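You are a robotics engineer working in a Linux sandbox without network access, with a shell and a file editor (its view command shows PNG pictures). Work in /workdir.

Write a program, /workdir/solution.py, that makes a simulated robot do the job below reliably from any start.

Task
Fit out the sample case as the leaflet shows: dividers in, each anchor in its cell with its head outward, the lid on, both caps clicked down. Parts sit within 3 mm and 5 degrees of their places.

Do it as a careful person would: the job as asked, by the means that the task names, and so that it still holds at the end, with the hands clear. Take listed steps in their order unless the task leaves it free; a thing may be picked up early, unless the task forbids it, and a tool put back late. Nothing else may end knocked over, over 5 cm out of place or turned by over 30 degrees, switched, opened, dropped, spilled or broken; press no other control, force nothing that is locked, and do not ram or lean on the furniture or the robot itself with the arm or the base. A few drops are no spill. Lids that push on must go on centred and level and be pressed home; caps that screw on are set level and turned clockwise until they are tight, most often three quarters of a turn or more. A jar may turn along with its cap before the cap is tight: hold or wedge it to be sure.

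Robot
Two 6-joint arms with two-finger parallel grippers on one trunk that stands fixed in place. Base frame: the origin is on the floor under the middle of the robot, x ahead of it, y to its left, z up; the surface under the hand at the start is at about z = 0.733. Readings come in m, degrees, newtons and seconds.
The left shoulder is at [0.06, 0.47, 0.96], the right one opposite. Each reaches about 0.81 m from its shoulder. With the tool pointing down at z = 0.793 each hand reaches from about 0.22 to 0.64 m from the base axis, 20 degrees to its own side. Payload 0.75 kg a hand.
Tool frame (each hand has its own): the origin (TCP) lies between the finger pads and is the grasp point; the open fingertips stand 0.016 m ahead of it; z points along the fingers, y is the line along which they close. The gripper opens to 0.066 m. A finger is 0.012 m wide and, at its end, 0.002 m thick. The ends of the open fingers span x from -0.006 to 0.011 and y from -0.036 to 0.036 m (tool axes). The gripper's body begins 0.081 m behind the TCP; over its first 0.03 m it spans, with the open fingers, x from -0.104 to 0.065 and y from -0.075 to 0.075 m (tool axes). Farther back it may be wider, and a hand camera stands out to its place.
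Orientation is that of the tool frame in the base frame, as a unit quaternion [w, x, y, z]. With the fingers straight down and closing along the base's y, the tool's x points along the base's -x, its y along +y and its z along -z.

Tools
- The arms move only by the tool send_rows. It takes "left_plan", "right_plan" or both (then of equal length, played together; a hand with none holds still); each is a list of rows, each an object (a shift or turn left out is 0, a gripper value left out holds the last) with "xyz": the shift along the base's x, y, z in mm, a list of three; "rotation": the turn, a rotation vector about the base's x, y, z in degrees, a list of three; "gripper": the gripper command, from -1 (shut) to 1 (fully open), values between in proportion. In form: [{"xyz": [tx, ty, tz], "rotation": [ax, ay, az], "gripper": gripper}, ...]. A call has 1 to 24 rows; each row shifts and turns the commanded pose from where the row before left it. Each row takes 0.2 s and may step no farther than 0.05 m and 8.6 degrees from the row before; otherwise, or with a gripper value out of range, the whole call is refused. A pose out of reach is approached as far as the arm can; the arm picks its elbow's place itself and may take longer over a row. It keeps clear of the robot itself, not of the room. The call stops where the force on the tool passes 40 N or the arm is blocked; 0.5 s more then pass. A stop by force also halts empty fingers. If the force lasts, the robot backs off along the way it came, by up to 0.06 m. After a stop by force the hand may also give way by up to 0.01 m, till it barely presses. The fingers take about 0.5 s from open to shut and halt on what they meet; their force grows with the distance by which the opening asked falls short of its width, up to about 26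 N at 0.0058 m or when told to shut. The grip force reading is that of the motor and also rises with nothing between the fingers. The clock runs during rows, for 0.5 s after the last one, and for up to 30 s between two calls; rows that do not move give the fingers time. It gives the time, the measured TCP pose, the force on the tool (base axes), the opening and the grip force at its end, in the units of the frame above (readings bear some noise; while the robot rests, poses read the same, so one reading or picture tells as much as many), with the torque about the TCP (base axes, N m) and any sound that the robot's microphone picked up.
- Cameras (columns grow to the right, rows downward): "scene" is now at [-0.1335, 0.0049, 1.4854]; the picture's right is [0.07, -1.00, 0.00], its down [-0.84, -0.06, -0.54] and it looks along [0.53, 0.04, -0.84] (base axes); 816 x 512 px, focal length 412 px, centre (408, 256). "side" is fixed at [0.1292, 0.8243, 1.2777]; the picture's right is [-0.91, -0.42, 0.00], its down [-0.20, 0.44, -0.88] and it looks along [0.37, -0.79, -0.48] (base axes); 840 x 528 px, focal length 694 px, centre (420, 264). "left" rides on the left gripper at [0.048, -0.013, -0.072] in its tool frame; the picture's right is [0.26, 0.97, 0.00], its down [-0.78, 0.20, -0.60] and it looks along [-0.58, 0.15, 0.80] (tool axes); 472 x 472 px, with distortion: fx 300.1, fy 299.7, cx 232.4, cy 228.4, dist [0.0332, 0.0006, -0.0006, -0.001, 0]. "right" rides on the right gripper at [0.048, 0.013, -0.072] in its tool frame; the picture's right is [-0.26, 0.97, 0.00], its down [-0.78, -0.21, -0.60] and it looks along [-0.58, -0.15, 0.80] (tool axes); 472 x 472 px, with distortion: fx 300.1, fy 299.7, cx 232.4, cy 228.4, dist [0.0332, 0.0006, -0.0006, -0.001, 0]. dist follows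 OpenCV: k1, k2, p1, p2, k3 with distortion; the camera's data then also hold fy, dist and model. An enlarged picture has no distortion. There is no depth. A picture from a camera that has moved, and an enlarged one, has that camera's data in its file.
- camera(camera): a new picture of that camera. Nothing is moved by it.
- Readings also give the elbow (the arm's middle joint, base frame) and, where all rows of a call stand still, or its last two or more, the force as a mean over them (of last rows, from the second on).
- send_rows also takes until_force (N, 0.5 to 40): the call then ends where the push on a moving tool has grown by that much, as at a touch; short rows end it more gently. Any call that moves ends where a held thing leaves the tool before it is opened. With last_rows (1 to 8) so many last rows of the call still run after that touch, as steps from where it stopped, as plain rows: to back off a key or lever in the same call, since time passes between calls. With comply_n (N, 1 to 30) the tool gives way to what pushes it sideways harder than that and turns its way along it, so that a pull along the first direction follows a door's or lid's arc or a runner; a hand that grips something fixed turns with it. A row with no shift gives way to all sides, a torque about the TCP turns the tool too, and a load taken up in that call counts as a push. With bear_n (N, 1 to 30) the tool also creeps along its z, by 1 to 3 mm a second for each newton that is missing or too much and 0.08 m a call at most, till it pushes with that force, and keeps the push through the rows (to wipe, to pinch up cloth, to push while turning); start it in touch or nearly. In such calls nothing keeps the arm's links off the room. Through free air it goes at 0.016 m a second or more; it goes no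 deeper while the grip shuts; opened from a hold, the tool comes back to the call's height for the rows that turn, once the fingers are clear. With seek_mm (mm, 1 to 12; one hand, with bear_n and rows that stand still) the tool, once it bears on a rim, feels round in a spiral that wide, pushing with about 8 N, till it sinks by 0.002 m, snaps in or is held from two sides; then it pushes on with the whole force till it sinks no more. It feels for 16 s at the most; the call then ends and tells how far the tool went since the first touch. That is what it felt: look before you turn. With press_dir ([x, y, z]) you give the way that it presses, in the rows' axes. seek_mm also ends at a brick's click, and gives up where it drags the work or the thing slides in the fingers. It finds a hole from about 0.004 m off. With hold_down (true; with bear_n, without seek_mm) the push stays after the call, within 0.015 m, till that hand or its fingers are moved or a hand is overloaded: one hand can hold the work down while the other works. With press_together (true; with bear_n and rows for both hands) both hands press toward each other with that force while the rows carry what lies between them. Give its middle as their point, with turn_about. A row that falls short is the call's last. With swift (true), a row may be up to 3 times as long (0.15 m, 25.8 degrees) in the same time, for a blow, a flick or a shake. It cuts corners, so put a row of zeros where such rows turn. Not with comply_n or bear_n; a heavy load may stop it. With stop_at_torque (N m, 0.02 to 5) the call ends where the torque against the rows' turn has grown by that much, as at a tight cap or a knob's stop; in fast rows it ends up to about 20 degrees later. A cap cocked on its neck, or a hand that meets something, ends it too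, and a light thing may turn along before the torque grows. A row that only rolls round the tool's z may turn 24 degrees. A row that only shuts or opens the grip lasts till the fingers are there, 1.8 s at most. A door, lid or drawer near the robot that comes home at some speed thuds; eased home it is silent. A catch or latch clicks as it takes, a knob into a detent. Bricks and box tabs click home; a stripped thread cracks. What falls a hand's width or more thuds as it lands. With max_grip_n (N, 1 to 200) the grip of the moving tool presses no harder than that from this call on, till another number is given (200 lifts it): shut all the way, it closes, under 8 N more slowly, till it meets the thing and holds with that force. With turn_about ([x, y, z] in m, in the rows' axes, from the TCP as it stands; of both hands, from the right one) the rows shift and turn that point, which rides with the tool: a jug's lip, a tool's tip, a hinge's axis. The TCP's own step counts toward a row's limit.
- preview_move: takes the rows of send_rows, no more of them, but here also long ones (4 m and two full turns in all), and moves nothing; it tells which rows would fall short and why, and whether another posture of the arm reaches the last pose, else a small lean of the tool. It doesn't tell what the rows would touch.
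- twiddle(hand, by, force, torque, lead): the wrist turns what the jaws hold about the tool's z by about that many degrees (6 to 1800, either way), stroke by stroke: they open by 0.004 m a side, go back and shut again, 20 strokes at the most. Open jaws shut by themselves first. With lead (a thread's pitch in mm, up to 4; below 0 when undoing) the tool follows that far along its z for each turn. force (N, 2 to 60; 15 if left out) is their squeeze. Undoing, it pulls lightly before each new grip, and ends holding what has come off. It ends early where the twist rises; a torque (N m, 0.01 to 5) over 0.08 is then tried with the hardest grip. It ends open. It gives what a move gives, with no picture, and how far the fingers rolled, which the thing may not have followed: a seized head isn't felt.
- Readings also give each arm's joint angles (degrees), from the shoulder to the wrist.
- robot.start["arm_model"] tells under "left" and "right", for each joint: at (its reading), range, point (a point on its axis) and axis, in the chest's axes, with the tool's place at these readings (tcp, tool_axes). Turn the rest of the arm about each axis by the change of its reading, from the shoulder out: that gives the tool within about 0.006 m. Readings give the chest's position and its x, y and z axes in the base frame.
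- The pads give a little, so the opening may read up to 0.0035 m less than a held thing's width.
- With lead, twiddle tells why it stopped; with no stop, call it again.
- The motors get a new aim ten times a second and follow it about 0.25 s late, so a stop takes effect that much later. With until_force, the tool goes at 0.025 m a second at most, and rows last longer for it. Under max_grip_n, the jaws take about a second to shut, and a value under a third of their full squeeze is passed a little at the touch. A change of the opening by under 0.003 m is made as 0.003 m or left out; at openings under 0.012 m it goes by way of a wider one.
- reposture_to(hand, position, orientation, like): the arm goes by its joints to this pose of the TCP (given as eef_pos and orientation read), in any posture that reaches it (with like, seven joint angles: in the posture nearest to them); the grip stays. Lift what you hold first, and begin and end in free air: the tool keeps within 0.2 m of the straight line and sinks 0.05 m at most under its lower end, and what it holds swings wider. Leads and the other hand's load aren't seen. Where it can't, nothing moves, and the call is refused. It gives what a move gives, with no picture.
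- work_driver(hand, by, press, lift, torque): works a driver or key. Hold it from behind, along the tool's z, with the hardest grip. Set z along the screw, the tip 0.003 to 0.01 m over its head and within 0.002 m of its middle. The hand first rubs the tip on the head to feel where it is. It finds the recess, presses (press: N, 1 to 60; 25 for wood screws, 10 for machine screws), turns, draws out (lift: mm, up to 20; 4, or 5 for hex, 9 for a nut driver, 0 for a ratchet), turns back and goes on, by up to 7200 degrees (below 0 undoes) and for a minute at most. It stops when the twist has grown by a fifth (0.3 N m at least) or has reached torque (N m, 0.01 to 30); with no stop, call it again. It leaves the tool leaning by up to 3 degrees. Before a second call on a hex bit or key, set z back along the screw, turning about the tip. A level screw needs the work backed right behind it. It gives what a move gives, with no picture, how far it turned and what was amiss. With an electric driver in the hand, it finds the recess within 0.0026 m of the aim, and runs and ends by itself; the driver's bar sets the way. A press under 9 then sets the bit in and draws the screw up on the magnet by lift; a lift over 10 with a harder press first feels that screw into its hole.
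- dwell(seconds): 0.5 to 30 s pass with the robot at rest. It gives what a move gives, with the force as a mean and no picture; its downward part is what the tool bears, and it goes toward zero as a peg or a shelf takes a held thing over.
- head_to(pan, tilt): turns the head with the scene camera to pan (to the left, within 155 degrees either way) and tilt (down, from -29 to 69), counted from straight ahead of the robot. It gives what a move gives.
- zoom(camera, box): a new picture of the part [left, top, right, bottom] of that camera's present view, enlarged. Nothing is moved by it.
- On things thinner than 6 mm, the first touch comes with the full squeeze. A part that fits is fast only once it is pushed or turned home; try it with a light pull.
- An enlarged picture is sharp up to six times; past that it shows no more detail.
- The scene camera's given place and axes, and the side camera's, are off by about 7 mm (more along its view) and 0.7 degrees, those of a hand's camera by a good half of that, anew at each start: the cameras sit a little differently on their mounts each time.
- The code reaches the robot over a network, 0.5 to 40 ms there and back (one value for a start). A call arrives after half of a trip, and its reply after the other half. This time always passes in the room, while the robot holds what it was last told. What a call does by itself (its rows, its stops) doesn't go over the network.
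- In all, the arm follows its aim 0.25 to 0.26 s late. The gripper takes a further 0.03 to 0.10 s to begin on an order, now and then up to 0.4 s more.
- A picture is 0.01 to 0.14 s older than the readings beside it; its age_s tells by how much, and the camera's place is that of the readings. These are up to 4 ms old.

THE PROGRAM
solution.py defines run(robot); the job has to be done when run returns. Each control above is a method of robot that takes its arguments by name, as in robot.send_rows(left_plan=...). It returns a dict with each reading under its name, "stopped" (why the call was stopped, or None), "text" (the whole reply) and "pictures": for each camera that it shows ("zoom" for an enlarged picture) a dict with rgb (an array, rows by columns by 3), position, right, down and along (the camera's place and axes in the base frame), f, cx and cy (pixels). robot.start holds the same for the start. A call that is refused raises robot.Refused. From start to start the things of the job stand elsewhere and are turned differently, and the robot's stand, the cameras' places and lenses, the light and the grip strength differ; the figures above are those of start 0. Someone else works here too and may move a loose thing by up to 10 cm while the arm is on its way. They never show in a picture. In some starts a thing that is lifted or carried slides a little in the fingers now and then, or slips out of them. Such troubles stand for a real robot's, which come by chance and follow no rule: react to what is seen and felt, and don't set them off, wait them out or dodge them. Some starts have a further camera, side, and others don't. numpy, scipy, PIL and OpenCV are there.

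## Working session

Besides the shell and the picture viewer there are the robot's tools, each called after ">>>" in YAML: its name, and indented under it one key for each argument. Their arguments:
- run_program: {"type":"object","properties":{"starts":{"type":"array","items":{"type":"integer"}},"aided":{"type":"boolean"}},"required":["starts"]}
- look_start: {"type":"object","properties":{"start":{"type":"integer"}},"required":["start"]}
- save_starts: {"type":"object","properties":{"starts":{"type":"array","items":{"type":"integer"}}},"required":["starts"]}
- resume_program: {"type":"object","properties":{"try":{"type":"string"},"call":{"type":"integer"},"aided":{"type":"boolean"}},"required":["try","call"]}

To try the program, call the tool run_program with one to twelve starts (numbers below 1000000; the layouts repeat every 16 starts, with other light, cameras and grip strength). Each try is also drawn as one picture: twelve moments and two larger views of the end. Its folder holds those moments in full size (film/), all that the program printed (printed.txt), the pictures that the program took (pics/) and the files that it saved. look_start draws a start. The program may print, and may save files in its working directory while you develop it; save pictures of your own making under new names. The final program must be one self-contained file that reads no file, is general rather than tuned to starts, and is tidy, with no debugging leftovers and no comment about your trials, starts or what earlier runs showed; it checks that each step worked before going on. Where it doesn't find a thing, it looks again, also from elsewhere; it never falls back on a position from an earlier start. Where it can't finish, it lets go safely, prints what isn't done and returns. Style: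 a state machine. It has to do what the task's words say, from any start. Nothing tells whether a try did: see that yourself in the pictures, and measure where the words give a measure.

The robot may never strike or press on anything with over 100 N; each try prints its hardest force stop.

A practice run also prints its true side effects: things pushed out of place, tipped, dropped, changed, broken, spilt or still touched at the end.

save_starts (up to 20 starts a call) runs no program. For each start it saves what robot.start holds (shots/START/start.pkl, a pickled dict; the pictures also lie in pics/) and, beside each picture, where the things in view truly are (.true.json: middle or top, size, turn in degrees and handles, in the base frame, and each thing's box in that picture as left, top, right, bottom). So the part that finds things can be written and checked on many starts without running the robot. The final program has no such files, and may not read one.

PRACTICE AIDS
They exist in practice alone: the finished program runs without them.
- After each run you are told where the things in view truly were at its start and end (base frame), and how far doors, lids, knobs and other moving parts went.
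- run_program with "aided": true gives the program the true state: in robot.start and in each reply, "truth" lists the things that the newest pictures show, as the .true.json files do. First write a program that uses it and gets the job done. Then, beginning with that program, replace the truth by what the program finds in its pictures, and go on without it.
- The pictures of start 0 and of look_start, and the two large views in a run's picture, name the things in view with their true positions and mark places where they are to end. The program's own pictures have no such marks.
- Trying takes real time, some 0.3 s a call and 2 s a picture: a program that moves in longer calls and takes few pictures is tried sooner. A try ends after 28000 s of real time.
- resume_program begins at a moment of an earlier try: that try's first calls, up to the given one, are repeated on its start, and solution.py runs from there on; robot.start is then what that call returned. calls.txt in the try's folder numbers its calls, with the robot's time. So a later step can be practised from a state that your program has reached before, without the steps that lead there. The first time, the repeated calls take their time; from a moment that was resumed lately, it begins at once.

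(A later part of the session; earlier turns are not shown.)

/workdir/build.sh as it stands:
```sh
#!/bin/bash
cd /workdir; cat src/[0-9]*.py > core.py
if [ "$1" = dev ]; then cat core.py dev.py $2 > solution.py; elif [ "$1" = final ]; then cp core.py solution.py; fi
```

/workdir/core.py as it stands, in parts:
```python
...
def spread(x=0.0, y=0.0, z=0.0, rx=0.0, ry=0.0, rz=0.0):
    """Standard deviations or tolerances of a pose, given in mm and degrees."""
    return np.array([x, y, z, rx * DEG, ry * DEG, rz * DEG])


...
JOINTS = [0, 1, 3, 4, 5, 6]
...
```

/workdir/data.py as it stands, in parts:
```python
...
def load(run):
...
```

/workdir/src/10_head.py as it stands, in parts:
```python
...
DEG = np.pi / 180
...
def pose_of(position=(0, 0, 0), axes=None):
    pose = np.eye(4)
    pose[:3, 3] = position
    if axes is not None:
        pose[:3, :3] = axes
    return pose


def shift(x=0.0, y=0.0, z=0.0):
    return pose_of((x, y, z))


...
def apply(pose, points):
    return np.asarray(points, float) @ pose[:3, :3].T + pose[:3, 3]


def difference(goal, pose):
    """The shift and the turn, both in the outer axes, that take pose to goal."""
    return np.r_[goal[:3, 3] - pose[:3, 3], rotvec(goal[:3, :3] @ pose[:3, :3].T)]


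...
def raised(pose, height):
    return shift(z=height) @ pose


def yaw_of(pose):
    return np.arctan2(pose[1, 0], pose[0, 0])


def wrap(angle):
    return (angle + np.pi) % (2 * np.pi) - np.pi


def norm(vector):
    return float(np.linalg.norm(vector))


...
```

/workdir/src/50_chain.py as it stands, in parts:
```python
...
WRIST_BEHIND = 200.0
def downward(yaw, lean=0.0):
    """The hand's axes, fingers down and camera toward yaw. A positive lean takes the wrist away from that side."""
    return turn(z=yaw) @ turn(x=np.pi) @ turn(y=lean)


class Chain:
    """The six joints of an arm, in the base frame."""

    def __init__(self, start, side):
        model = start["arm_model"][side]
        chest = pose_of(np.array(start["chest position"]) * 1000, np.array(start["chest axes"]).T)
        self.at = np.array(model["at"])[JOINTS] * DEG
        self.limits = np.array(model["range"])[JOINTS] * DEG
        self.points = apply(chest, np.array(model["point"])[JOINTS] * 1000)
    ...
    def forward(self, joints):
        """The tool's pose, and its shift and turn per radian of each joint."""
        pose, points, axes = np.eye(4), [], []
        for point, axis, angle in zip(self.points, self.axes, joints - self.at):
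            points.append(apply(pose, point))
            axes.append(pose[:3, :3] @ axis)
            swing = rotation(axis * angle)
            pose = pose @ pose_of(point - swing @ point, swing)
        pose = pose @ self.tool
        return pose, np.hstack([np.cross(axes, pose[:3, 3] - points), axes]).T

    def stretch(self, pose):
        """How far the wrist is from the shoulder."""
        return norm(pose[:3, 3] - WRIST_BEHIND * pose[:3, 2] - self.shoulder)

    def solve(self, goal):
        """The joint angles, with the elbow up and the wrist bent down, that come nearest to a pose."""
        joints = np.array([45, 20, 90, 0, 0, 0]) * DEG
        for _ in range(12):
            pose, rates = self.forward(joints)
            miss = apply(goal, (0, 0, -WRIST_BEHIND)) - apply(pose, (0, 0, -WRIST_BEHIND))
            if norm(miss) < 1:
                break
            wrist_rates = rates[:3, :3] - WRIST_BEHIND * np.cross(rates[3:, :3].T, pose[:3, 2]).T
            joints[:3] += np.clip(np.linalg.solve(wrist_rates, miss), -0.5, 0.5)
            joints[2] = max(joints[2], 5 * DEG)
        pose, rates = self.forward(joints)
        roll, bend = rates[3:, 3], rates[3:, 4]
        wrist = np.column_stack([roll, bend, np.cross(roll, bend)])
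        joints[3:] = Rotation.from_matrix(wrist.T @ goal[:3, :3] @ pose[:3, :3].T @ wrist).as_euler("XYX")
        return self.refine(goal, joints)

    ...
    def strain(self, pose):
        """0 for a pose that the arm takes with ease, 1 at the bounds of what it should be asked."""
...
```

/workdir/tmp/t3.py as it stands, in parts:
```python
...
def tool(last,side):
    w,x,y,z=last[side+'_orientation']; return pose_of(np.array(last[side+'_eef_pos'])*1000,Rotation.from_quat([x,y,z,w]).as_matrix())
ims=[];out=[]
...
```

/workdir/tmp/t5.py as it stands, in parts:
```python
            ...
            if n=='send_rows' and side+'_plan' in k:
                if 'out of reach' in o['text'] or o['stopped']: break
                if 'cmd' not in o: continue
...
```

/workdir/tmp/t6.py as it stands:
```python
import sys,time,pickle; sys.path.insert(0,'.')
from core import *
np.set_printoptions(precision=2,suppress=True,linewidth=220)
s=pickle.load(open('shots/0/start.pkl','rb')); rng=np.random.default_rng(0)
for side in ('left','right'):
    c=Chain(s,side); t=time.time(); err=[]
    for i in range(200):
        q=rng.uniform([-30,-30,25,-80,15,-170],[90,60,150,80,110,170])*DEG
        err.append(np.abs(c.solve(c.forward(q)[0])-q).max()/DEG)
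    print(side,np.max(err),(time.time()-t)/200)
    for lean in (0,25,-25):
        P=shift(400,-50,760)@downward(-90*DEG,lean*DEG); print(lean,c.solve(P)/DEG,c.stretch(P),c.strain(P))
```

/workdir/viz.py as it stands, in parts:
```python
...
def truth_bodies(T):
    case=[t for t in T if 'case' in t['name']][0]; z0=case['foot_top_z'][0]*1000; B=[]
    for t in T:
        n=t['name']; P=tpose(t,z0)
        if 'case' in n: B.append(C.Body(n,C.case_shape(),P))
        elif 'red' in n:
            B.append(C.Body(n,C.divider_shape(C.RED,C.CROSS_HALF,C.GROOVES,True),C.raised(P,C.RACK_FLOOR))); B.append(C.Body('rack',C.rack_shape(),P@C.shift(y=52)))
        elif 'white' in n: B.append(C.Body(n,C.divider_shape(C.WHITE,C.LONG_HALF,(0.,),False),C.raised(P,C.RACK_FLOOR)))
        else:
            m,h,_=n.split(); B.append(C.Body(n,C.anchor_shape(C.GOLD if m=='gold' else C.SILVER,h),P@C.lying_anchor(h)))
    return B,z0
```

```bash
cd /workdir && python - <<'E'
import re
s=open('src/50_chain.py').read()
s=s.replace('''        joints = np.array([45, 20, 90, 0, 0, 0]) * DEG
        for _ in range(12):
            pose, rates = self.forward(joints)
            miss = apply(goal, (0, 0, -WRIST_BEHIND)) - apply(pose, (0, 0, -WRIST_BEHIND))
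''','''        joints = np.array([0, 20, 90, 0, 0, 0]) * DEG
        swing = bearing(wrist_of(goal) - self.shoulder) - bearing(wrist_of(self.tool) - self.shoulder)
        joints[0] = self.at[0] + self.axes[0, 2] * wrap(swing)
        for _ in range(12):
            pose, rates = self.forward(joints)
            miss = wrist_of(goal) - wrist_of(pose)
''')
s=s.replace('''class Chain:''','''def wrist_of(pose):
    return pose[:3, 3] - WRIST_BEHIND * pose[:3, 2]


class Chain:''')
s=s.replace("norm(pose[:3, 3] - WRIST_BEHIND * pose[:3, 2] - self.shoulder)","norm(wrist_of(pose) - self.shoulder)")
open('src/50_chain.py','w').write(s)
s=open('src/10_head.py').read()
s=s.replace('''def yaw_of(pose):
    return np.arctan2(pose[1, 0], pose[0, 0])
''','''def bearing(vector):
    return np.arctan2(vector[1], vector[0])


def yaw_of(pose):
    return bearing(pose[:2, 0])
''')
open('src/10_head.py','w').write(s)
E
cat > dev.py <<'E'

# ------------------------------------------------------------------------------- development only
import pickle as _pk, time as _time, io as _io, traceback as _tb, builtins as _bi
np.set_printoptions(precision=2, suppress=True, linewidth=220)
class Log:
    def __init__(s, robot):
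        s.r = robot; s.log = [('start', {}, s.strip(robot.start))]; s.start = robot.start; s.Refused = robot.Refused; s.last = robot.start; s.tag = ''; s.npic = 0
    def strip(s, r):
        o = {k: v for k, v in r.items() if k != 'pictures'}
        o['pictures'] = {c: {k: v for k, v in p.items() if k != 'rgb'} for c, p in r.get('pictures', {}).items()}
        return o
    def __getattr__(s, n):
        def f(**k):
            t = _time.time()
            r = getattr(s.r, n)(**k)
            for p in r.get('pictures', {}).values(): p['index'] = s.npic; s.npic += 1
            o = s.strip(r); o['wall'] = _time.time() - t; o['tag'] = s.tag
            s.log.append((n, k, o))
            if 'left_eef_pos' in r: s.last = r
            if 'truth' in r: s.truth = r['truth']
            return r
        return f
    def save(s): _pk.dump(s.log, open('log.pkl', 'wb'))
_real_run = globals().get('run')
def run(robot):
    global RB
    RB = Log(robot)
    try: (globals().get('main') or _real_run)(RB)
    except Exception: _tb.print_exc(file=__import__('sys').stdout); RB.save(); raise
    RB.save(); print('\n' * 3 + ' ' * 2500)
E
cat > tmp/e1.py <<'E'
class A:
    def __init__(s,rb,side): s.rb=rb; s.side=side; s.c=Chain(rb.start,side); s.aim=s.read()
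    def read(s):
        w,x,y,z=s.rb.last[s.side+'_orientation']; return pose_of(np.array(s.rb.last[s.side+'_eef_pos'])*1000,Rotation.from_quat([x,y,z,w]).as_matrix())
    def go(s,*goals,g=None,hold=0,pace=35,**kw):
        rows=[]
        for goal in goals:
            a=s.aim; qa,qb=s.c.solve(a),s.c.solve(goal)
            n=int(max(1,np.ceil(norm(goal[:3,3]-a[:3,3])/pace)))
            while 1:
                P=[a]+[pose_of(a[:3,3]+(goal-a)[:3,3]*t,s.c.forward(qa+(qb-qa)*t)[0][:3,:3]) for t in np.arange(1,n)/n]+[goal]
                D=[difference(y,x) for x,y in zip(P,P[1:])]
                if max(norm(d[3:]) for d in D)<8.4*DEG: break
                n+=1
            rows+=[{'xyz':d[:3].tolist(),'rotation':(d[3:]/DEG).tolist()} for d in D]; s.aim=goal
        rows+=[{} for _ in range(hold)]
        if g is not None: rows[0]['gripper']=g
        for i in range(0,len(rows),24):
            r=s.rb.send_rows(**{s.side+'_plan':rows[i:i+24]},**kw)
            if r['stopped'] or 'out of reach' in r['text']: print('STOP',r['stopped'],[l for l in r['text'].split('\n') if 'reach' in l]); break
        s.rb.log[-1][2]['cmd']=(s.side,s.aim); return r
    def show(s,t=''):
        d=difference(s.read(),s.aim); r=s.rb.last; print(t,r['time'],d[:3],d[3:]/DEG,r[s.side+'_force'])
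    def repost(s,P):
        x,y,z,w=Rotation.from_matrix(P[:3,:3]).as_quat(); r=s.rb.reposture_to(hand=s.side,position=(P[:3,3]/1000).tolist(),orientation=[w,x,y,z]); s.aim=P; return r
def main(rb):
    L,R=A(rb,'left'),A(rb,'right'); T=rb.start['truth']
    case=[t for t in T if 'case' in t['name']][0]; z0=case['foot_top_z'][0]*1000; cc=np.array(case['centre'])*1000
    rng=np.random.default_rng(int(cc[0]))
    park=lambda sg:shift(250,sg*550,1050)@downward(np.pi)
    for arm,sg in ((L,1),(R,-1)):
        arm.go(raised(park(sg),-20)); r=arm.repost(park(sg)); arm.show('repost'); arm.go(hold=4); arm.show('held')
    print(r['text'][:200],r['text'][-300:])
    rb.head_to(pan=0,tilt=52); rb.tag='full'; rb.camera(camera='scene')
    rb.tag='tile'
    for y in (10,150):
        for x in (130,310,490): rb.zoom(camera='scene',box=[x,y,x+255,y+160])
    for arm,sg in ((L,1),(R,-1)):
        arm.go(shift(520,sg*420,z0+130)@downward(sg*np.pi/2,25*DEG),hold=2)
        for g in (1,0.3,-0.3):
            arm.go(g=g,hold=2); rb.tag='fingers'; rb.zoom(camera=arm.side,box=[0,0,472,472])
        n=0
        while n<14:
            P=shift(rng.uniform(280,560),sg*rng.uniform(-60,380),z0+rng.uniform(95,130))@downward(np.pi+sg*rng.uniform(-100,100)*DEG,rng.uniform(-15,25)*DEG)
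            if arm.c.strain(P)>0.9 or (P[0,3]>cc[0]+30 and abs(P[1,3]-cc[1])<330) or (n%2 and arm.c.stretch(P)<500): continue
            n+=1; q=arm.c.solve(P); s=rng.choice([-1,1],6); arm.go(P)
            for ss in (s,-s):
                W=arm.c.forward(q-ss*np.array([1.2,1.8,1.8,1,1,1.5])*DEG)[0]
                arm.go(W,W,P,hold=3); rb.log[-1][2]['signs']=ss
                if n<=6: rb.tag='view'; rb.zoom(camera=arm.side,box=[0,0,472,472])
        if sg==-1:
            P=shift(cc[0]-55,cc[1]-55,z0+100)@downward(45*DEG,22*DEG)
            if arm.c.strain(P)>1: P=shift(cc[0]-55,cc[1]-55,z0+100)@downward(225*DEG,-25*DEG)
            if arm.c.strain(P)<1:
                arm.go(P); arm.go(raised(P,-60),hold=3); arm.show('above'); a=arm.aim
                r=arm.go(raised(P,-100),pace=4,until_force=8); print(r['stopped'],r['text'][:300]); arm.aim=a; arm.show('touch'); arm.go(hold=3); arm.show('held')
                arm.go(raised(a,50)); arm.go(raised(a,25),hold=3); arm.show('after')
                arm.go(raised(a,80))
        arm.go(park(sg))
    rb.head_to(pan=150,tilt=0)
E
./build.sh dev tmp/e1.py; python tmp/t6.py | grep -v '\['
```

```text
left 183.29691448852688 0.0013420569896697998
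right 199.14047403023278 0.001276339292526245
```

>>> run_program:
  starts: [8,9,10,11,12,13,14,15]
  aided: true

```text
start 8: the program ran to its end; ended at 219 s after 146 calls; force stops 0; side effects: none; picture: runs/008_start8/film.png
truly, at the start (base frame, m): wooden sample case middle [0.515, 0.044, 0.764], turned -102.0 degrees; red cross divider middle [0.281, -0.273, 0.762], turned -92.0 degrees; white long divider middle [0.307, -0.274, 0.762], turned -92.0 degrees; white long divider middle [0.333, -0.275, 0.762], turned -92.0 degrees; white long divider middle [0.359, -0.276, 0.762], turned -92.0 degrees; white long divider middle [0.385, -0.277, 0.762], turned -92.0 degrees; gold countersunk anchor middle [0.483, 0.467, 0.748], turned 77.0 degrees; gold stud anchor middle [0.356, 0.262, 0.749], turned 82.0 degrees; gold dome anchor middle [0.567, 0.452, 0.749], turned -105.0 degrees; gold hook anchor middle [0.406, 0.3, 0.75], turned 89.0 degrees; gold eye anchor middle [0.317, 0.439, 0.75], turned 93.0 degrees; silver countersunk anchor middle [0.374, 0.473, 0.748], turned -86.0 degrees; silver stud anchor middle [0.594, 0.284, 0.749], turned 80.0 degrees; silver dome anchor middle [0.306, 0.299, 0.749], turned -90.0 degrees; silver hook anchor middle [0.501, 0.309, 0.75], turned -74.0 degrees; silver eye anchor middle [0.421, 0.431, 0.75], turned 91.0 degrees
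truly, at the end (base frame, m): wooden sample case middle [0.515, 0.044, 0.764], turned -102.0 degrees; red cross divider middle [0.281, -0.273, 0.762], turned -92.0 degrees; white long divider middle [0.307, -0.274, 0.762], turned -92.0 degrees; white long divider middle [0.333, -0.275, 0.762], turned -92.0 degrees; white long divider middle [0.359, -0.276, 0.762], turned -92.0 degrees; white long divider middle [0.385, -0.277, 0.762], turned -92.0 degrees; gold countersunk anchor middle [0.483, 0.467, 0.748], turned 77.0 degrees; gold stud anchor middle [0.356, 0.262, 0.749], turned 82.0 degrees; gold dome anchor middle [0.567, 0.452, 0.749], turned -105.0 degrees; gold hook anchor middle [0.406, 0.3, 0.75], turned 89.0 degrees; gold eye anchor middle [0.317, 0.439, 0.75], turned 93.0 degrees; silver countersunk anchor middle [0.374, 0.473, 0.748], turned -86.0 degrees; silver stud anchor middle [0.594, 0.284, 0.749], turned 80.0 degrees; silver dome anchor middle [0.306, 0.299, 0.749], turned -90.0 degrees; silver hook anchor middle [0.501, 0.309, 0.75], turned -74.0 degrees; silver eye anchor middle [0.421, 0.431, 0.75], turned 91.0 degrees

start 9: the program ran to its end; ended at 220 s after 146 calls; force stops 0; side effects: none; picture: runs/008_start9/film.png
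truly, at the start (base frame, m): wooden sample case middle [0.464, 0.019, 0.748], turned -87.0 degrees; red cross divider middle [0.295, -0.313, 0.747], turned -91.0 degrees; white long divider middle [0.321, -0.313, 0.747], turned -91.0 degrees; white long divider middle [0.347, -0.314, 0.747], turned -91.0 degrees; white long divider middle [0.373, -0.314, 0.747], turned -91.0 degrees; white long divider middle [0.399, -0.314, 0.747], turned -91.0 degrees; gold countersunk anchor middle [0.588, 0.348, 0.733], turned 99.0 degrees; gold stud anchor middle [0.342, 0.225, 0.733], turned 96.0 degrees; gold dome anchor middle [0.655, 0.364, 0.733], turned -95.0 degrees; gold hook anchor middle [0.416, 0.243, 0.734], turned 97.0 degrees; gold eye anchor middle [0.339, 0.366, 0.734], turned 91.0 degrees; silver countersunk anchor middle [0.229, 0.305, 0.733], turned -90.0 degrees; silver stud anchor middle [0.6, 0.221, 0.733], turned 114.0 degrees; silver dome anchor middle [0.291, 0.202, 0.733], turned -81.0 degrees; silver hook anchor middle [0.472, 0.228, 0.734], turned -85.0 degrees; silver eye anchor middle [0.518, 0.294, 0.734], turned 97.0 degrees
truly, at the end (base frame, m): wooden sample case middle [0.464, 0.019, 0.748], turned -87.0 degrees; red cross divider middle [0.295, -0.313, 0.747], turned -91.0 degrees; white long divider middle [0.321, -0.313, 0.747], turned -91.0 degrees; white long divider middle [0.347, -0.314, 0.747], turned -91.0 degrees; white long divider middle [0.373, -0.314, 0.747], turned -91.0 degrees; white long divider middle [0.399, -0.314, 0.747], turned -91.0 degrees; gold countersunk anchor middle [0.588, 0.348, 0.733], turned 99.0 degrees; gold stud anchor middle [0.342, 0.225, 0.733], turned 96.0 degrees; gold dome anchor middle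 [0.655, 0.364, 0.733], turned -95.0 degrees; gold hook anchor middle [0.416, 0.243, 0.734], turned 97.0 degrees; gold eye anchor middle [0.339, 0.366, 0.734], turned 91.0 degrees; silver countersunk anchor middle [0.229, 0.305, 0.733], turned -90.0 degrees; silver stud anchor middle [0.6, 0.221, 0.733], turned 114.0 degrees; silver dome anchor middle [0.291, 0.202, 0.733], turned -81.0 degrees; silver hook anchor middle [0.472, 0.228, 0.734], turned -85.0 degrees; silver eye anchor middle [0.518, 0.294, 0.734], turned 97.0 degrees

start 10: the program ran to its end; ended at 210 s after 146 calls; force stops 0; side effects: none; picture: runs/008_start10/film.png
truly, at the start (base frame, m): wooden sample case middle [0.477, 0.011, 0.751], turned -97.0 degrees; red cross divider middle [0.252, -0.318, 0.749], turned -84.0 degrees; white long divider middle [0.278, -0.315, 0.749], turned -84.0 degrees; white long divider middle [0.304, -0.312, 0.749], turned -84.0 degrees; white long divider middle [0.329, -0.309, 0.749], turned -84.0 degrees; white long divider middle [0.355, -0.307, 0.749], turned -84.0 degrees; gold countersunk anchor middle [0.552, 0.37, 0.735], turned 97.0 degrees; gold stud anchor middle [0.297, 0.148, 0.736], turned 72.0 degrees; gold dome anchor middle [0.696, 0.27, 0.736], turned -76.0 degrees; gold hook anchor middle [0.47, 0.243, 0.737], turned 97.0 degrees; gold eye anchor middle [0.345, 0.419, 0.737], turned 80.0 degrees; silver countersunk anchor middle [0.444, 0.4, 0.735], turned -86.0 degrees; silver stud anchor middle [0.614, 0.208, 0.736], turned 62.0 degrees; silver dome anchor middle [0.332, 0.269, 0.736], turned -99.0 degrees; silver hook anchor middle [0.55, 0.207, 0.737], turned -98.0 degrees; silver eye anchor middle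 [0.494, 0.37, 0.737], turned 83.0 degrees
truly, at the end (base frame, m): wooden sample case middle [0.477, 0.011, 0.751], turned -97.0 degrees; red cross divider middle [0.252, -0.318, 0.749], turned -84.0 degrees; white long divider middle [0.278, -0.315, 0.749], turned -84.0 degrees; white long divider middle [0.304, -0.312, 0.749], turned -84.0 degrees; white long divider middle [0.329, -0.309, 0.749], turned -84.0 degrees; white long divider middle [0.355, -0.307, 0.749], turned -84.0 degrees; gold countersunk anchor middle [0.552, 0.37, 0.735], turned 97.0 degrees; gold stud anchor middle [0.297, 0.148, 0.736], turned 72.0 degrees; gold dome anchor middle [0.696, 0.27, 0.736], turned -76.0 degrees; gold hook anchor middle [0.47, 0.243, 0.737], turned 97.0 degrees; gold eye anchor middle [0.345, 0.419, 0.737], turned 80.0 degrees; silver countersunk anchor middle [0.444, 0.4, 0.735], turned -86.0 degrees; silver stud anchor middle [0.614, 0.208, 0.736], turned 62.0 degrees; silver dome anchor middle [0.332, 0.269, 0.736], turned -99.0 degrees; silver hook anchor middle [0.55, 0.207, 0.737], turned -98.0 degrees; silver eye anchor middle [0.494, 0.37, 0.737], turned 83.0 degrees

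start 11: the program ran to its end; ended at 208 s after 146 calls; force stops 0; side effects: none; picture: runs/008_start11/film.png
truly, at the start (base frame, m): wooden sample case middle [0.547, -0.031, 0.758], turned -91.0 degrees; red cross divider middle [0.345, -0.312, 0.757], turned -93.0 degrees; white long divider middle [0.371, -0.313, 0.757], turned -93.0 degrees; white long divider middle [0.397, -0.314, 0.757], turned -93.0 degrees; white long divider middle [0.423, -0.315, 0.757], turned -93.0 degrees; white long divider middle [0.449, -0.317, 0.757], turned -93.0 degrees; gold countersunk anchor middle [0.617, 0.301, 0.743], turned 89.0 degrees; gold stud anchor middle [0.479, 0.179, 0.743], turned 88.0 degrees; gold dome anchor middle [0.716, 0.284, 0.743], turned -96.0 degrees; gold hook anchor middle [0.547, 0.181, 0.744], turned 79.0 degrees; gold eye anchor middle [0.395, 0.332, 0.744], turned 88.0 degrees; silver countersunk anchor middle [0.477, 0.316, 0.743], turned -97.0 degrees; silver stud anchor middle [0.66, 0.188, 0.743], turned 97.0 degrees; silver dome anchor middle [0.403, 0.133, 0.743], turned -104.0 degrees; silver hook anchor middle [0.599, 0.173, 0.744], turned -93.0 degrees; silver eye anchor middle [0.552, 0.312, 0.744], turned 103.0 degrees
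truly, at the end (base frame, m): wooden sample case middle [0.64, -0.061, 0.758], turned -90.0 degrees; red cross divider middle [0.345, -0.312, 0.757], turned -93.0 degrees; white long divider middle [0.371, -0.313, 0.757], turned -93.0 degrees; white long divider middle [0.397, -0.314, 0.757], turned -93.0 degrees; white long divider middle [0.423, -0.315, 0.757], turned -93.0 degrees; white long divider middle [0.449, -0.317, 0.757], turned -93.0 degrees; gold countersunk anchor middle [0.617, 0.301, 0.743], turned 89.0 degrees; gold stud anchor middle [0.479, 0.179, 0.743], turned 88.0 degrees; gold dome anchor middle [0.716, 0.284, 0.743], turned -96.0 degrees; gold hook anchor middle [0.547, 0.181, 0.744], turned 79.0 degrees; gold eye anchor middle [0.395, 0.332, 0.744], turned 88.0 degrees; silver countersunk anchor middle [0.477, 0.316, 0.743], turned -97.0 degrees; silver stud anchor middle [0.66, 0.188, 0.743], turned 97.0 degrees; silver dome anchor middle [0.403, 0.133, 0.743], turned -104.0 degrees; silver hook anchor middle [0.599, 0.173, 0.744], turned -93.0 degrees; silver eye anchor middle [0.552, 0.312, 0.744], turned 103.0 degrees

start 12: the program ran to its end; ended at 213 s after 146 calls; force stops 0; side effects: none; picture: runs/008_start12/film.png
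truly, at the start (base frame, m): wooden sample case middle [0.446, -0.032, 0.752], turned -92.0 degrees; red cross divider middle [0.282, -0.378, 0.75], turned -90.0 degrees; white long divider middle [0.308, -0.378, 0.75], turned -90.0 degrees; white long divider middle [0.334, -0.377, 0.75], turned -90.0 degrees; white long divider middle [0.36, -0.377, 0.75], turned -90.0 degrees; white long divider middle [0.386, -0.377, 0.75], turned -90.0 degrees; gold countersunk anchor middle [0.478, 0.313, 0.737], turned 92.0 degrees; gold stud anchor middle [0.319, 0.189, 0.737], turned 97.0 degrees; gold dome anchor middle [0.534, 0.353, 0.737], turned -102.0 degrees; gold hook anchor middle [0.392, 0.178, 0.738], turned 75.0 degrees; gold eye anchor middle [0.298, 0.319, 0.738], turned 99.0 degrees; silver countersunk anchor middle [0.377, 0.337, 0.737], turned -83.0 degrees; silver stud anchor middle [0.544, 0.231, 0.737], turned 94.0 degrees; silver dome anchor middle [0.251, 0.121, 0.737], turned -89.0 degrees; silver hook anchor middle [0.498, 0.196, 0.738], turned -86.0 degrees; silver eye anchor middle [0.423, 0.314, 0.738], turned 92.0 degrees
truly, at the end (base frame, m): wooden sample case middle [0.446, -0.032, 0.752], turned -92.0 degrees; red cross divider middle [0.282, -0.378, 0.75], turned -90.0 degrees; white long divider middle [0.308, -0.378, 0.75], turned -90.0 degrees; white long divider middle [0.334, -0.377, 0.75], turned -90.0 degrees; white long divider middle [0.36, -0.377, 0.75], turned -90.0 degrees; white long divider middle [0.386, -0.377, 0.75], turned -90.0 degrees; gold countersunk anchor middle [0.478, 0.313, 0.737], turned 92.0 degrees; gold stud anchor middle [0.319, 0.189, 0.737], turned 97.0 degrees; gold dome anchor middle [0.534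, 0.353, 0.737], turned -102.0 degrees; gold hook anchor middle [0.392, 0.178, 0.738], turned 75.0 degrees; gold eye anchor middle [0.298, 0.319, 0.738], turned 99.0 degrees; silver countersunk anchor middle [0.377, 0.337, 0.737], turned -83.0 degrees; silver stud anchor middle [0.544, 0.231, 0.737], turned 94.0 degrees; silver dome anchor middle [0.251, 0.121, 0.737], turned -89.0 degrees; silver hook anchor middle [0.498, 0.196, 0.738], turned -86.0 degrees; silver eye anchor middle [0.423, 0.314, 0.738], turned 92.0 degrees

start 13: the program ran to its end; ended at 215 s after 146 calls; force stops 0; side effects: none; picture: runs/008_start13/film.png
truly, at the start (base frame, m): wooden sample case middle [0.598, 0.027, 0.761], turned -80.0 degrees; red cross divider middle [0.375, -0.292, 0.759], turned -87.0 degrees; white long divider middle [0.401, -0.29, 0.759], turned -87.0 degrees; white long divider middle [0.427, -0.289, 0.759], turned -87.0 degrees; white long divider middle [0.453, -0.288, 0.759], turned -87.0 degrees; white long divider middle [0.479, -0.286, 0.759], turned -87.0 degrees; gold countersunk anchor middle [0.584, 0.39, 0.746], turned 93.0 degrees; gold stud anchor middle [0.47, 0.274, 0.746], turned 91.0 degrees; gold dome anchor middle [0.701, 0.325, 0.746], turned -69.0 degrees; gold hook anchor middle [0.524, 0.27, 0.747], turned 96.0 degrees; gold eye anchor middle [0.386, 0.396, 0.747], turned 111.0 degrees; silver countersunk anchor middle [0.444, 0.391, 0.746], turned -89.0 degrees; silver stud anchor middle [0.624, 0.267, 0.746], turned 89.0 degrees; silver dome anchor middle [0.408, 0.208, 0.746], turned -77.0 degrees; silver hook anchor middle [0.573, 0.252, 0.747], turned -88.0 degrees; silver eye anchor middle [0.517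, 0.396, 0.747], turned 81.0 degrees
truly, at the end (base frame, m): wooden sample case middle [0.597, 0.026, 0.761], turned -80.0 degrees; red cross divider middle [0.375, -0.292, 0.759], turned -87.0 degrees; white long divider middle [0.401, -0.29, 0.759], turned -87.0 degrees; white long divider middle [0.427, -0.289, 0.759], turned -87.0 degrees; white long divider middle [0.453, -0.288, 0.759], turned -87.0 degrees; white long divider middle [0.479, -0.286, 0.759], turned -87.0 degrees; gold countersunk anchor middle [0.584, 0.39, 0.746], turned 93.0 degrees; gold stud anchor middle [0.47, 0.274, 0.746], turned 91.0 degrees; gold dome anchor middle [0.701, 0.325, 0.746], turned -69.0 degrees; gold hook anchor middle [0.524, 0.27, 0.747], turned 96.0 degrees; gold eye anchor middle [0.386, 0.396, 0.747], turned 111.0 degrees; silver countersunk anchor middle [0.444, 0.391, 0.746], turned -89.0 degrees; silver stud anchor middle [0.624, 0.267, 0.746], turned 89.0 degrees; silver dome anchor middle [0.408, 0.208, 0.746], turned -77.0 degrees; silver hook anchor middle [0.573, 0.252, 0.747], turned -88.0 degrees; silver eye anchor middle [0.517, 0.396, 0.747], turned 81.0 degrees

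start 14: the program ran to its end; ended at 214 s after 146 calls; force stops 0; side effects: none; picture: runs/008_start14/film.png
truly, at the start (base frame, m): wooden sample case middle [0.452, 0.015, 0.761], turned -93.0 degrees; red cross divider middle [0.27, -0.268, 0.76], turned -91.0 degrees; white long divider middle [0.296, -0.268, 0.76], turned -91.0 degrees; white long divider middle [0.322, -0.268, 0.76], turned -91.0 degrees; white long divider middle [0.348, -0.269, 0.76], turned -91.0 degrees; white long divider middle [0.374, -0.269, 0.76], turned -91.0 degrees; gold countersunk anchor middle [0.519, 0.416, 0.746], turned 81.0 degrees; gold stud anchor middle [0.372, 0.239, 0.746], turned 90.0 degrees; gold dome anchor middle [0.605, 0.364, 0.746], turned -126.0 degrees; gold hook anchor middle [0.445, 0.233, 0.747], turned 76.0 degrees; gold eye anchor middle [0.313, 0.277, 0.747], turned 105.0 degrees; silver countersunk anchor middle [0.374, 0.384, 0.746], turned -93.0 degrees; silver stud anchor middle [0.617, 0.124, 0.746], turned 90.0 degrees; silver dome anchor middle [0.287, 0.124, 0.746], turned -106.0 degrees; silver hook anchor middle [0.516, 0.295, 0.747], turned -75.0 degrees; silver eye anchor middle [0.44, 0.391, 0.747], turned 92.0 degrees
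truly, at the end (base frame, m): wooden sample case middle [0.452, 0.015, 0.761], turned -93.0 degrees; red cross divider middle [0.27, -0.268, 0.76], turned -91.0 degrees; white long divider middle [0.296, -0.268, 0.76], turned -91.0 degrees; white long divider middle [0.322, -0.268, 0.76], turned -91.0 degrees; white long divider middle [0.348, -0.269, 0.76], turned -91.0 degrees; white long divider middle [0.374, -0.269, 0.76], turned -91.0 degrees; gold countersunk anchor middle [0.519, 0.416, 0.746], turned 81.0 degrees; gold stud anchor middle [0.372, 0.239, 0.746], turned 90.0 degrees; gold dome anchor middle [0.605, 0.364, 0.746], turned -126.0 degrees; gold hook anchor middle [0.445, 0.233, 0.747], turned 76.0 degrees; gold eye anchor middle [0.313, 0.277, 0.747], turned 105.0 degrees; silver countersunk anchor middle [0.374, 0.384, 0.746], turned -93.0 degrees; silver stud anchor middle [0.617, 0.124, 0.746], turned 90.0 degrees; silver dome anchor middle [0.287, 0.124, 0.746], turned -106.0 degrees; silver hook anchor middle [0.516, 0.295, 0.747], turned -75.0 degrees; silver eye anchor middle [0.44, 0.391, 0.747], turned 92.0 degrees

start 15: the program ran to its end; ended at 227 s after 146 calls; force stops 0; side effects: none; picture: runs/008_start15/film.png
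truly, at the start (base frame, m): wooden sample case middle [0.478, 0.074, 0.763], turned 5.0 degrees; red cross divider middle [0.339, -0.258, 0.761], turned -55.0 degrees; white long divider middle [0.36, -0.243, 0.761], turned -55.0 degrees; white long divider middle [0.382, -0.228, 0.761], turned -55.0 degrees; white long divider middle [0.403, -0.213, 0.761], turned -55.0 degrees; white long divider middle [0.424, -0.198, 0.761], turned -55.0 degrees; gold countersunk anchor middle [0.48, 0.434, 0.747], turned 88.0 degrees; gold stud anchor middle [0.378, 0.315, 0.748], turned 102.0 degrees; gold dome anchor middle [0.639, 0.352, 0.748], turned -107.0 degrees; gold hook anchor middle [0.44, 0.252, 0.749], turned 94.0 degrees; gold eye anchor middle [0.254, 0.412, 0.749], turned 94.0 degrees; silver countersunk anchor middle [0.363, 0.441, 0.747], turned -96.0 degrees; silver stud anchor middle [0.56, 0.26, 0.748], turned 93.0 degrees; silver dome anchor middle [0.316, 0.293, 0.748], turned -72.0 degrees; silver hook anchor middle [0.487, 0.264, 0.749], turned -84.0 degrees; silver eye anchor middle [0.426, 0.439, 0.749], turned 99.0 degrees
truly, at the end (base frame, m): wooden sample case middle [0.477, 0.073, 0.763], turned 5.0 degrees; red cross divider middle [0.339, -0.258, 0.761], turned -55.0 degrees; white long divider middle [0.36, -0.243, 0.761], turned -55.0 degrees; white long divider middle [0.382, -0.228, 0.761], turned -55.0 degrees; white long divider middle [0.403, -0.213, 0.761], turned -55.0 degrees; white long divider middle [0.424, -0.198, 0.761], turned -55.0 degrees; gold countersunk anchor middle [0.48, 0.434, 0.747], turned 88.0 degrees; gold stud anchor middle [0.378, 0.315, 0.748], turned 102.0 degrees; gold dome anchor middle [0.639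, 0.352, 0.748], turned -107.0 degrees; gold hook anchor middle [0.44, 0.252, 0.749], turned 94.0 degrees; gold eye anchor middle [0.254, 0.412, 0.749], turned 94.0 degrees; silver countersunk anchor middle [0.363, 0.441, 0.747], turned -96.0 degrees; silver stud anchor middle [0.56, 0.26, 0.748], turned 93.0 degrees; silver dome anchor middle [0.316, 0.293, 0.748], turned -72.0 degrees; silver hook anchor middle [0.487, 0.264, 0.749], turned -84.0 degrees; silver eye anchor middle [0.426, 0.439, 0.749], turned 99.0 degrees
```

```bash
cd /workdir
for s in 8 9 12; do grep -v '^\s*$' runs/008_start$s/printed.txt | cut -c1-260 | grep -v '^left_\|^right_\|^chest'; done; export OMP_NUM_THREADS=1; python - <<'E'
import sys,time,pickle
from core import *
np.set_printoptions(precision=2,suppress=True,linewidth=220)
s=pickle.load(open('shots/0/start.pkl','rb')); rng=np.random.default_rng(0)
c=Chain(s,'left')
for i in range(200):
    q=rng.uniform([-30,-30,25,-80,15,-170],[90,60,150,80,110,170])*DEG
    if np.abs(c.solve(c.forward(q)[0])-q).max()>.01: print(q/DEG,c.solve(c.forward(q)[0])/DEG)
E
```

```text
repost 3.5 [-3.1 -0.4 -6.5] [-0.57  0.8   0.  ] [-3.7, 1.4, -5.3]
held 4.8 [-3.  -0.5 -6. ] [-0.46  0.92  0.  ] [-4.7, -0.7, -5.7]
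repost 8.7 [-3.4  1.2 -6.4] [0.46 1.15 0.34] [-5.6, 0.4, -4.7]
held 10.0 [-3.7  1.  -6. ] [0.34 1.15 0.34] [-5.1, 0.9, -4.7]
time: 8.7
head pan, tilt: [6.7, 49.5]
above 206.1 [-3.8 -1.8 -7.9] [-0.8   0.66  0.19] [2.0, 2.4, 3.6]
STOP stopped in row 5 (right hand): the force on the tool changed by as much as was asked; the commanded pose now lies on the row's line, as far along as the tool got []
stopped in row 5 (right hand): the force on the tool changed by as much as was asked; the commanded pose now lies on the row's line, as far along as the tool got time: 207.5
touch 207.5 [ -3.5  -2.1 -16.2] [-0.99  0.46  0.24] [-2.2, -3.4, 1.2]
held 208.6 [ -3.5  -2.2 -16.2] [-0.99  0.46  0.24] [-2.3, -3.7, -0.4]
after 210.9 [-2.  -0.4 -8.4] [-0.43  0.06  0.2 ] [2.0, 2.0, 3.2]
repost 4.0 [-3.7 -0.8 -6. ] [-0.69  0.8   0.11] [-4.7, -0.1, -5.4]
held 5.3 [-3.8 -1.  -5.9] [-0.57  0.92  0.  ] [-6.5, -0.9, -6.1]
repost 8.8 [-3.1  0.2 -6.1] [ 0.46  0.8  -0.11] [-4.4, -0.1, -4.9]
held 10.1 [-3.1  0.1 -5.7] [ 0.46  0.8  -0.11] [-4.9, 0.2, -5.4]
time: 8.8
head pan, tilt: [-6.7, 46.6]
above 207.0 [-2.1 -6.2 -6.3] [-0.98  1.   -0.2 ] [-3.2, -6.2, 3.5]
STOP stopped in row 5 (right hand): the force on the tool changed by as much as was asked; the commanded pose now lies on the row's line, as far along as the tool got []
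stopped in row 5 (right hand): the force on the tool changed by as much as was asked; the commanded pose now lies on the row's line, as far along as the tool got time: 208.5
touch 208.5 [ -1.5  -5.8 -15.8] [-0.87  0.66 -0.08] [0.4, 0.3, -1.5]
held 209.6 [ -1.5  -5.8 -15.8] [-0.87  0.66 -0.08] [1.5, 0.6, -1.0]
after 211.9 [ 0.  -4.2 -8.5] [-0.55  0.31 -0.3 ] [2.9, 1.0, 3.9]
repost 3.7 [-3.3 -1.  -6. ] [-0.8   1.03 -0.11] [-6.1, -0.4, -4.9]
held 5.0 [-3.5 -0.6 -5.7] [-0.46  1.15 -0.11] [-5.2, -1.0, -5.3]
repost 8.5 [-2.8  1.1 -8.4] [0.69 1.38 0.23] [-0.3, -1.2, -5.8]
held 9.8 [-3.   1.  -8.2] [0.57 1.49 0.23] [-0.9, -0.8, -6.0]
time: 8.5
head pan, tilt: [-16.9, 50.1]
above 200.4 [-3.2 -2.9 -3.2] [-0.38  0.45  0.38] [1.0, 1.6, 3.9]
STOP stopped in row 6 (right hand): the force on the tool changed by as much as was asked; the commanded pose now lies on the row's line, as far along as the tool got []
stopped in row 6 (right hand): the force on the tool changed by as much as was asked; the commanded pose now lies on the row's line, as far along as the tool got time: 202.1
touch 202.1 [ -1.3  -4.3 -12.8] [-0.06  0.09  0.16] [0.7, 0.5, 1.5]
held 203.2 [ -1.3  -4.3 -12.8] [-0.06  0.09  0.16] [0.8, -0.7, 1.8]
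after 205.4 [ 0.2 -3.2 -9.1] [ 0.12 -0.2  -0.08] [0.0, -2.0, 3.4]
[ 84.02 -27.25  33.26 -75.55  78.26 -95.12] [ -96.01  -17.02   33.25  107.75   84.51 -116.72]
```

```bash
cd /workdir && export OMP_NUM_THREADS=1 && cat > tmp/t7.py <<'E'
import sys,time,pickle; sys.path.insert(0,'.')
from core import *
np.set_printoptions(precision=2,suppress=True,linewidth=220,floatmode='fixed',sign=' ')
def tool(last,side):
    w,x,y,z=last[side+'_orientation']; return pose_of(np.array(last[side+'_eef_pos'])*1000,Rotation.from_quat([x,y,z,w]).as_matrix())
ALL=[]
for s in range(8,16):
    log=pickle.load(open(f'runs/008_start{s}/log.pkl','rb'))
    for side in ('left','right'):
        c=Chain(log[0][2],side); E=[];S=[];G=[];Q=[];JJ=[];RR=[]
        for n,k,o in log:
            if 'signs' in o and o['cmd'][0]==side:
                q=c.solve(tool(o,side)); qc=c.solve(o['cmd'][1]); E.append((qc-q)/DEG); S.append(o['signs']); J=c.forward(q)[1]; G.append(J[2]); Q.append(q/DEG); JJ.append(J); RR.append(o['cmd'][1])
        E,S,G,Q=map(np.array,(E,S,G,Q))
        d=(E[::2]-E[1::2])/2*S[::2]; m=(E[::2]+E[1::2])/2
        print(s,side[0],'d',np.median(d,0),'sd',d.std(0),'mid',m.mean(0),m.std(0))
        ALL.append((s,side,d,m,G[::2],Q[::2],np.array(JJ[::2]),np.array(RR[::2]),S[::2],c))
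pickle.dump(ALL,open('tmp/lag.pkl','wb'))
for a in ALL[:1]:
    for d,m,g,q in zip(*a[2:6]): print(q.round(),d,m,g.round())
E
python tmp/t7.py
```

```text
8 l d [ 0.25  0.72  0.44  0.10  0.09  0.26] sd [ 0.08  0.12  0.22  0.06  0.23  0.13] mid [ 0.12 -1.09 -0.66  0.02  0.09  0.13] [ 0.09  0.18  0.33  0.15  0.25  0.16]
8 r d [ 0.24  0.72  0.51  0.12  0.13  0.30] sd [ 0.09  0.15  0.18  0.09  0.14  0.08] mid [-0.05 -1.10 -0.60 -0.00  0.05 -0.07] [ 0.09  0.17  0.27  0.13  0.21  0.14]
9 l d [ 0.19  0.71  0.37  0.11  0.09  0.31] sd [ 0.07  0.16  0.20  0.15  0.19  0.21] mid [ 0.05 -0.61 -0.86 -0.01 -0.10  0.07] [ 0.08  0.39  0.24  0.13  0.20  0.09]
9 r d [ 0.30  0.71  0.34  0.08  0.03  0.26] sd [ 0.05  0.06  0.15  0.08  0.15  0.12] mid [ 0.06 -1.16 -0.53  0.07  0.02  0.04] [ 0.07  0.21  0.24  0.11  0.20  0.10]
10 l d [ 0.21  0.67  0.31  0.14  0.08  0.32] sd [ 0.08  0.14  0.23  0.08  0.15  0.09] mid [ 0.18 -1.25 -0.24  0.01 -0.14  0.16] [ 0.11  0.40  0.52  0.14  0.35  0.14]
10 r d [ 0.32  0.66  0.45  0.15  0.11  0.32] sd [ 0.07  0.14  0.24  0.09  0.18  0.14] mid [-0.08 -1.37 -0.35  0.08  0.02 -0.04] [ 0.14  0.20  0.33  0.10  0.26  0.15]
11 l d [ 0.25  0.74  0.40  0.11  0.08  0.24] sd [ 0.08  0.14  0.29  0.06  0.19  0.10] mid [-0.00 -1.39 -0.31  0.05  0.01 -0.00] [ 0.14  0.28  0.40  0.15  0.26  0.16]
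11 r d [ 0.18  0.66  0.41  0.15  0.08  0.22] sd [ 0.11  0.14  0.23  0.12  0.14  0.14] mid [ 0.05 -1.04 -1.02 -0.02  0.44  0.13] [ 0.12  0.22  0.43  0.10  0.18  0.20]
12 l d [ 0.17  0.74  0.39  0.05  0.06  0.25] sd [ 0.12  0.14  0.25  0.10  0.23  0.16] mid [ 0.13 -1.14 -0.57  0.11  0.02  0.13] [ 0.13  0.37  0.60  0.09  0.36  0.19]
12 r d [ 0.29  0.72  0.55  0.10  0.13  0.32] sd [ 0.09  0.16  0.18  0.11  0.12  0.13] mid [ 0.21 -0.87 -0.88  0.03 -0.01  0.22] [ 0.12  0.28  0.78  0.12  0.38  0.17]
13 l d [ 0.19  0.79  0.24  0.13  0.07  0.27] sd [ 0.10  0.10  0.17  0.09  0.16  0.16] mid [-0.14 -0.92 -0.64  0.05 -0.16 -0.15] [ 0.11  0.26  0.42  0.12  0.30  0.20]
13 r d [ 0.19  0.71  0.45  0.09  0.14  0.35] sd [ 0.07  0.16  0.26  0.10  0.21  0.14] mid [-0.02 -1.31 -0.15  0.17 -0.26 -0.08] [ 0.09  0.35  0.40  0.09  0.29  0.15]
14 l d [ 0.23  0.77  0.34  0.15  0.12  0.32] sd [ 0.06  0.08  0.16  0.07  0.14  0.10] mid [-0.06 -0.93 -0.59  0.03 -0.10 -0.09] [ 0.07  0.23  0.24  0.13  0.20  0.19]
14 r d [ 0.18  0.75  0.44  0.14  0.06  0.30] sd [ 0.07  0.15  0.14  0.10  0.14  0.13] mid [ 0.10 -1.13 -0.65 -0.00  0.04  0.11] [ 0.10  0.23  0.30  0.18  0.18  0.24]
15 l d [ 0.33  0.71  0.34  0.14  0.10  0.27] sd [ 0.08  0.11  0.23  0.09  0.19  0.10] mid [ 0.06 -1.49 -0.04  0.07 -0.24 -0.07] [ 0.11  0.38  0.63  0.14  0.44  0.17]
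15 r d [ 0.28  0.69  0.42  0.14  0.12  0.32] sd [ 0.07  0.12  0.13  0.08  0.12  0.16] mid [ 0.08 -0.90 -0.93  0.04  0.09  0.06] [ 0.09  0.30  0.38  0.12  0.24  0.16]
[  9.00  36.00  83.00   9.00  70.00  50.00] [ 0.02  0.64  0.45  0.25  0.18  0.15] [ 0.13 -1.63  0.12 -0.03 -0.27 -0.00] [  -0.00 -456.00 -231.00   24.00   32.00    0.00]
[  5.00  43.00  71.00  19.00  85.00  46.00] [ 0.20  0.81  0.60  0.10  0.09  0.30] [ 0.18 -1.21 -0.92  0.09  0.33  0.41] [  -0.00 -462.00 -214.00   58.00   65.00    0.00]
[ 57.00  25.00  98.00 -11.00  56.00  83.00] [ 0.28  0.50  0.67  0.22 -0.27  0.22] [ 0.17 -0.93 -0.43 -0.34  0.15  0.35] [  -0.00 -440.00 -261.00  -28.00   -4.00   -0.00]
[ 46.00  42.00  73.00 -11.00  84.00 -32.00] [ 0.22  0.77  0.38  0.10  0.14  0.42] [ 0.17 -1.04 -0.94 -0.05  0.36  0.24] [  -0.00 -453.00 -208.00  -35.00   65.00    0.00]
[ 54.00  40.00  74.00   8.00  71.00  75.00] [ 0.32  0.79  0.48  0.09 -0.17  0.21] [ 0.19 -0.86 -1.23  0.10  0.31  0.10] [  -0.00 -496.00 -259.00   24.00   17.00    0.00]
[ 32.00  53.00  49.00  18.00  86.00  70.00] [ 0.19  0.81  0.46  0.10  0.28  0.22] [ 0.08 -1.11 -1.12  0.10  0.53  0.18] [  -0.00 -544.00 -269.00   61.00   28.00    0.00]
[ 38.00  38.00  77.00 -10.00  86.00 -26.00] [ 0.14  0.69  0.71  0.06  0.42  0.21] [-0.10 -1.09 -0.75  0.02  0.21 -0.02] [  -0.00 -431.00 -200.00  -30.00   73.00    0.00]
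[48.00 48.00 63.00 -9.00 67.00 62.00] [ 0.32  0.71  0.63  0.24 -0.13  0.10] [ 0.04 -1.14 -0.49  0.03 -0.34  0.13] [  -0.00 -550.00 -287.00  -28.00   -5.00    0.00]
[ 46.00  26.00  96.00  12.00  69.00  41.00] [ 0.32  0.66  0.41  0.11  0.09  0.35] [ 0.03 -0.87 -0.73  0.19  0.15 -0.07] [  -0.00 -401.00 -214.00   32.00   42.00    0.00]
[ 33.00  40.00  70.00   4.00  78.00  27.00] [ 0.24  0.40 -0.19  0.05  0.57  0.49] [ 0.19 -1.10 -0.78  0.15  0.06  0.07] [  -0.00 -490.00 -251.00   11.00   30.00    0.00]
[ 27.00  28.00  92.00 -19.00  75.00 -47.00] [ 0.22  0.76  0.19  0.09 -0.20  0.51] [ 0.07 -1.09 -0.37 -0.05  0.09  0.10] [  -0.00 -409.00 -215.00  -54.00   53.00    0.00]
[  60.00   43.00   65.00    6.00   61.00  153.00] [ 0.26  0.85  0.40  0.08  0.12  0.49] [ 0.06 -1.19 -0.62  0.26 -0.18 -0.18] [  -0.00 -571.00 -323.00   17.00  -37.00    0.00]
[ 41.00  18.00 116.00   5.00  36.00 -17.00] [ 0.29  0.59  0.30  0.13  0.08  0.27] [ 0.14 -0.94 -0.40 -0.16 -0.14  0.24] [  -0.00 -403.00 -252.00    8.00  -35.00   -0.00]
[ 43.00  39.00  78.00 -13.00  81.00 -33.00] [ 0.28  0.73  0.42  0.19 -0.02  0.26] [ 0.27 -1.06 -0.64  0.01 -0.01  0.27] [  -0.00 -442.00 -206.00  -40.00   64.00    0.00]
```

```bash
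cd /workdir && export OMP_NUM_THREADS=1 && cat > tmp/t8.py <<'E'
import sys,time,pickle; sys.path.insert(0,'.')
from core import *
np.set_printoptions(precision=3,suppress=True,linewidth=220,floatmode='fixed',sign=' ')
def tool(last,side):
    w,x,y,z=last[side+'_orientation']; return pose_of(np.array(last[side+'_eef_pos'])*1000,Rotation.from_quat([x,y,z,w]).as_matrix())
A=[];b=[];k=0;DD=[]
for s in range(8,16):
    log=pickle.load(open(f'runs/008_start{s}/log.pkl','rb'))
    for side in ('left','right'):
        c=Chain(log[0][2],side)
        for n,kk,o in log:
            if 'signs' in o and o['cmd'][0]==side:
                T=tool(o,side); q=c.solve(T); qc=c.solve(o['cmd'][1]); J=c.forward((q+qc)/2)[1]; Jq=c.forward(q)[1]
                qr=np.radians(o[side+'_joint angles'])[JOINTS]; DD.append(difference(T,c.forward(qr)[0]))
                W=(Jq[:3]-200*np.cross(Jq[3:].T,T[:3,2]).T)[2]; H=Jq[2]-W
                up=W[1]-W[2]
                cols=[J[:,j]*o['signs'][j]*DEG for j in range(6)]+[J[:,1]*DEG*v/300 for v in (up,W[2],H[1])]+[J[:,2]*DEG*v/300 for v in (W[2],H[2])]+[J[:,j]*DEG*H[j]/300 for j in (3,4)]+[J[:,1]*DEG,J[:,2]*DEG]
                off=np.zeros((6,96)); off[:3,6*k:6*k+3]=np.eye(3); off[3:,6*k+3:6*k+6]=T[:3,:3]*DEG
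                A.append(np.hstack([np.array(cols).T,off])); b.append(J@(qc-q))
        k+=1
A=np.array(A);b=np.array(b);w=1/spread(.3,.3,.3,.2,.2,.2); u=spread(1,1,1,1,1,1)
a=(A*w[:,None]).reshape(-1,A.shape[2]); th=np.linalg.solve(a.T@a+np.diag([0]*15+[1,1,1,10,10,10]*16),a.T@(b*w).ravel())
print(th[:15]); print(th[15:].reshape(-1,6)); r=b-A@th; print(r.std(0)/u, np.abs(r).max(0)/u); print(((r[::2]-r[1::2])/2**.5).std(0)/u)
print(np.std(DD,0)/u)
E
python tmp/t8.py
```

```text
[ 0.231  0.710  0.413  0.070  0.057  0.300  0.833  0.491  0.103  0.601  0.442  0.739 -0.004 -0.175  0.059]
[[-0.244 -1.174 -0.160 -0.023 -0.014  0.005]
 [ 0.680 -0.077 -0.209 -0.034  0.031 -0.041]
 [ 1.191 -1.328 -2.032 -0.018 -0.024 -0.014]
 [-0.389  0.547 -0.515  0.044  0.053 -0.001]
 [-1.102 -0.936 -0.424 -0.036  0.007 -0.003]
 [ 0.070 -0.524  0.698 -0.068  0.045  0.070]
 [-0.406  0.394  0.542 -0.004  0.041 -0.022]
 [ 0.820  1.060  1.201  0.057  0.057  0.061]
 [-0.913 -1.124 -0.364  0.031  0.019 -0.017]
 [-0.167  2.201 -1.220  0.026 -0.041  0.020]
 [ 1.528  0.650 -1.767  0.009 -0.040 -0.001]
 [-0.658 -0.227 -0.580 -0.115  0.017  0.011]
 [ 0.773 -0.108 -1.606 -0.001 -0.002  0.006]
 [ 0.056  1.163  0.303 -0.035 -0.018 -0.027]
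 [-1.122 -0.007  0.104  0.050 -0.039  0.071]
 [ 0.648  1.659 -0.461 -0.006 -0.060  0.005]]
[ 1.161  1.078  1.342  0.163  0.164  0.153] [ 6.209  4.136  5.118  0.559  0.563  0.433]
[ 0.963  0.915  1.243  0.172  0.174  0.168]
[ 0.283  0.302  0.356  0.060  0.066  0.063]
```

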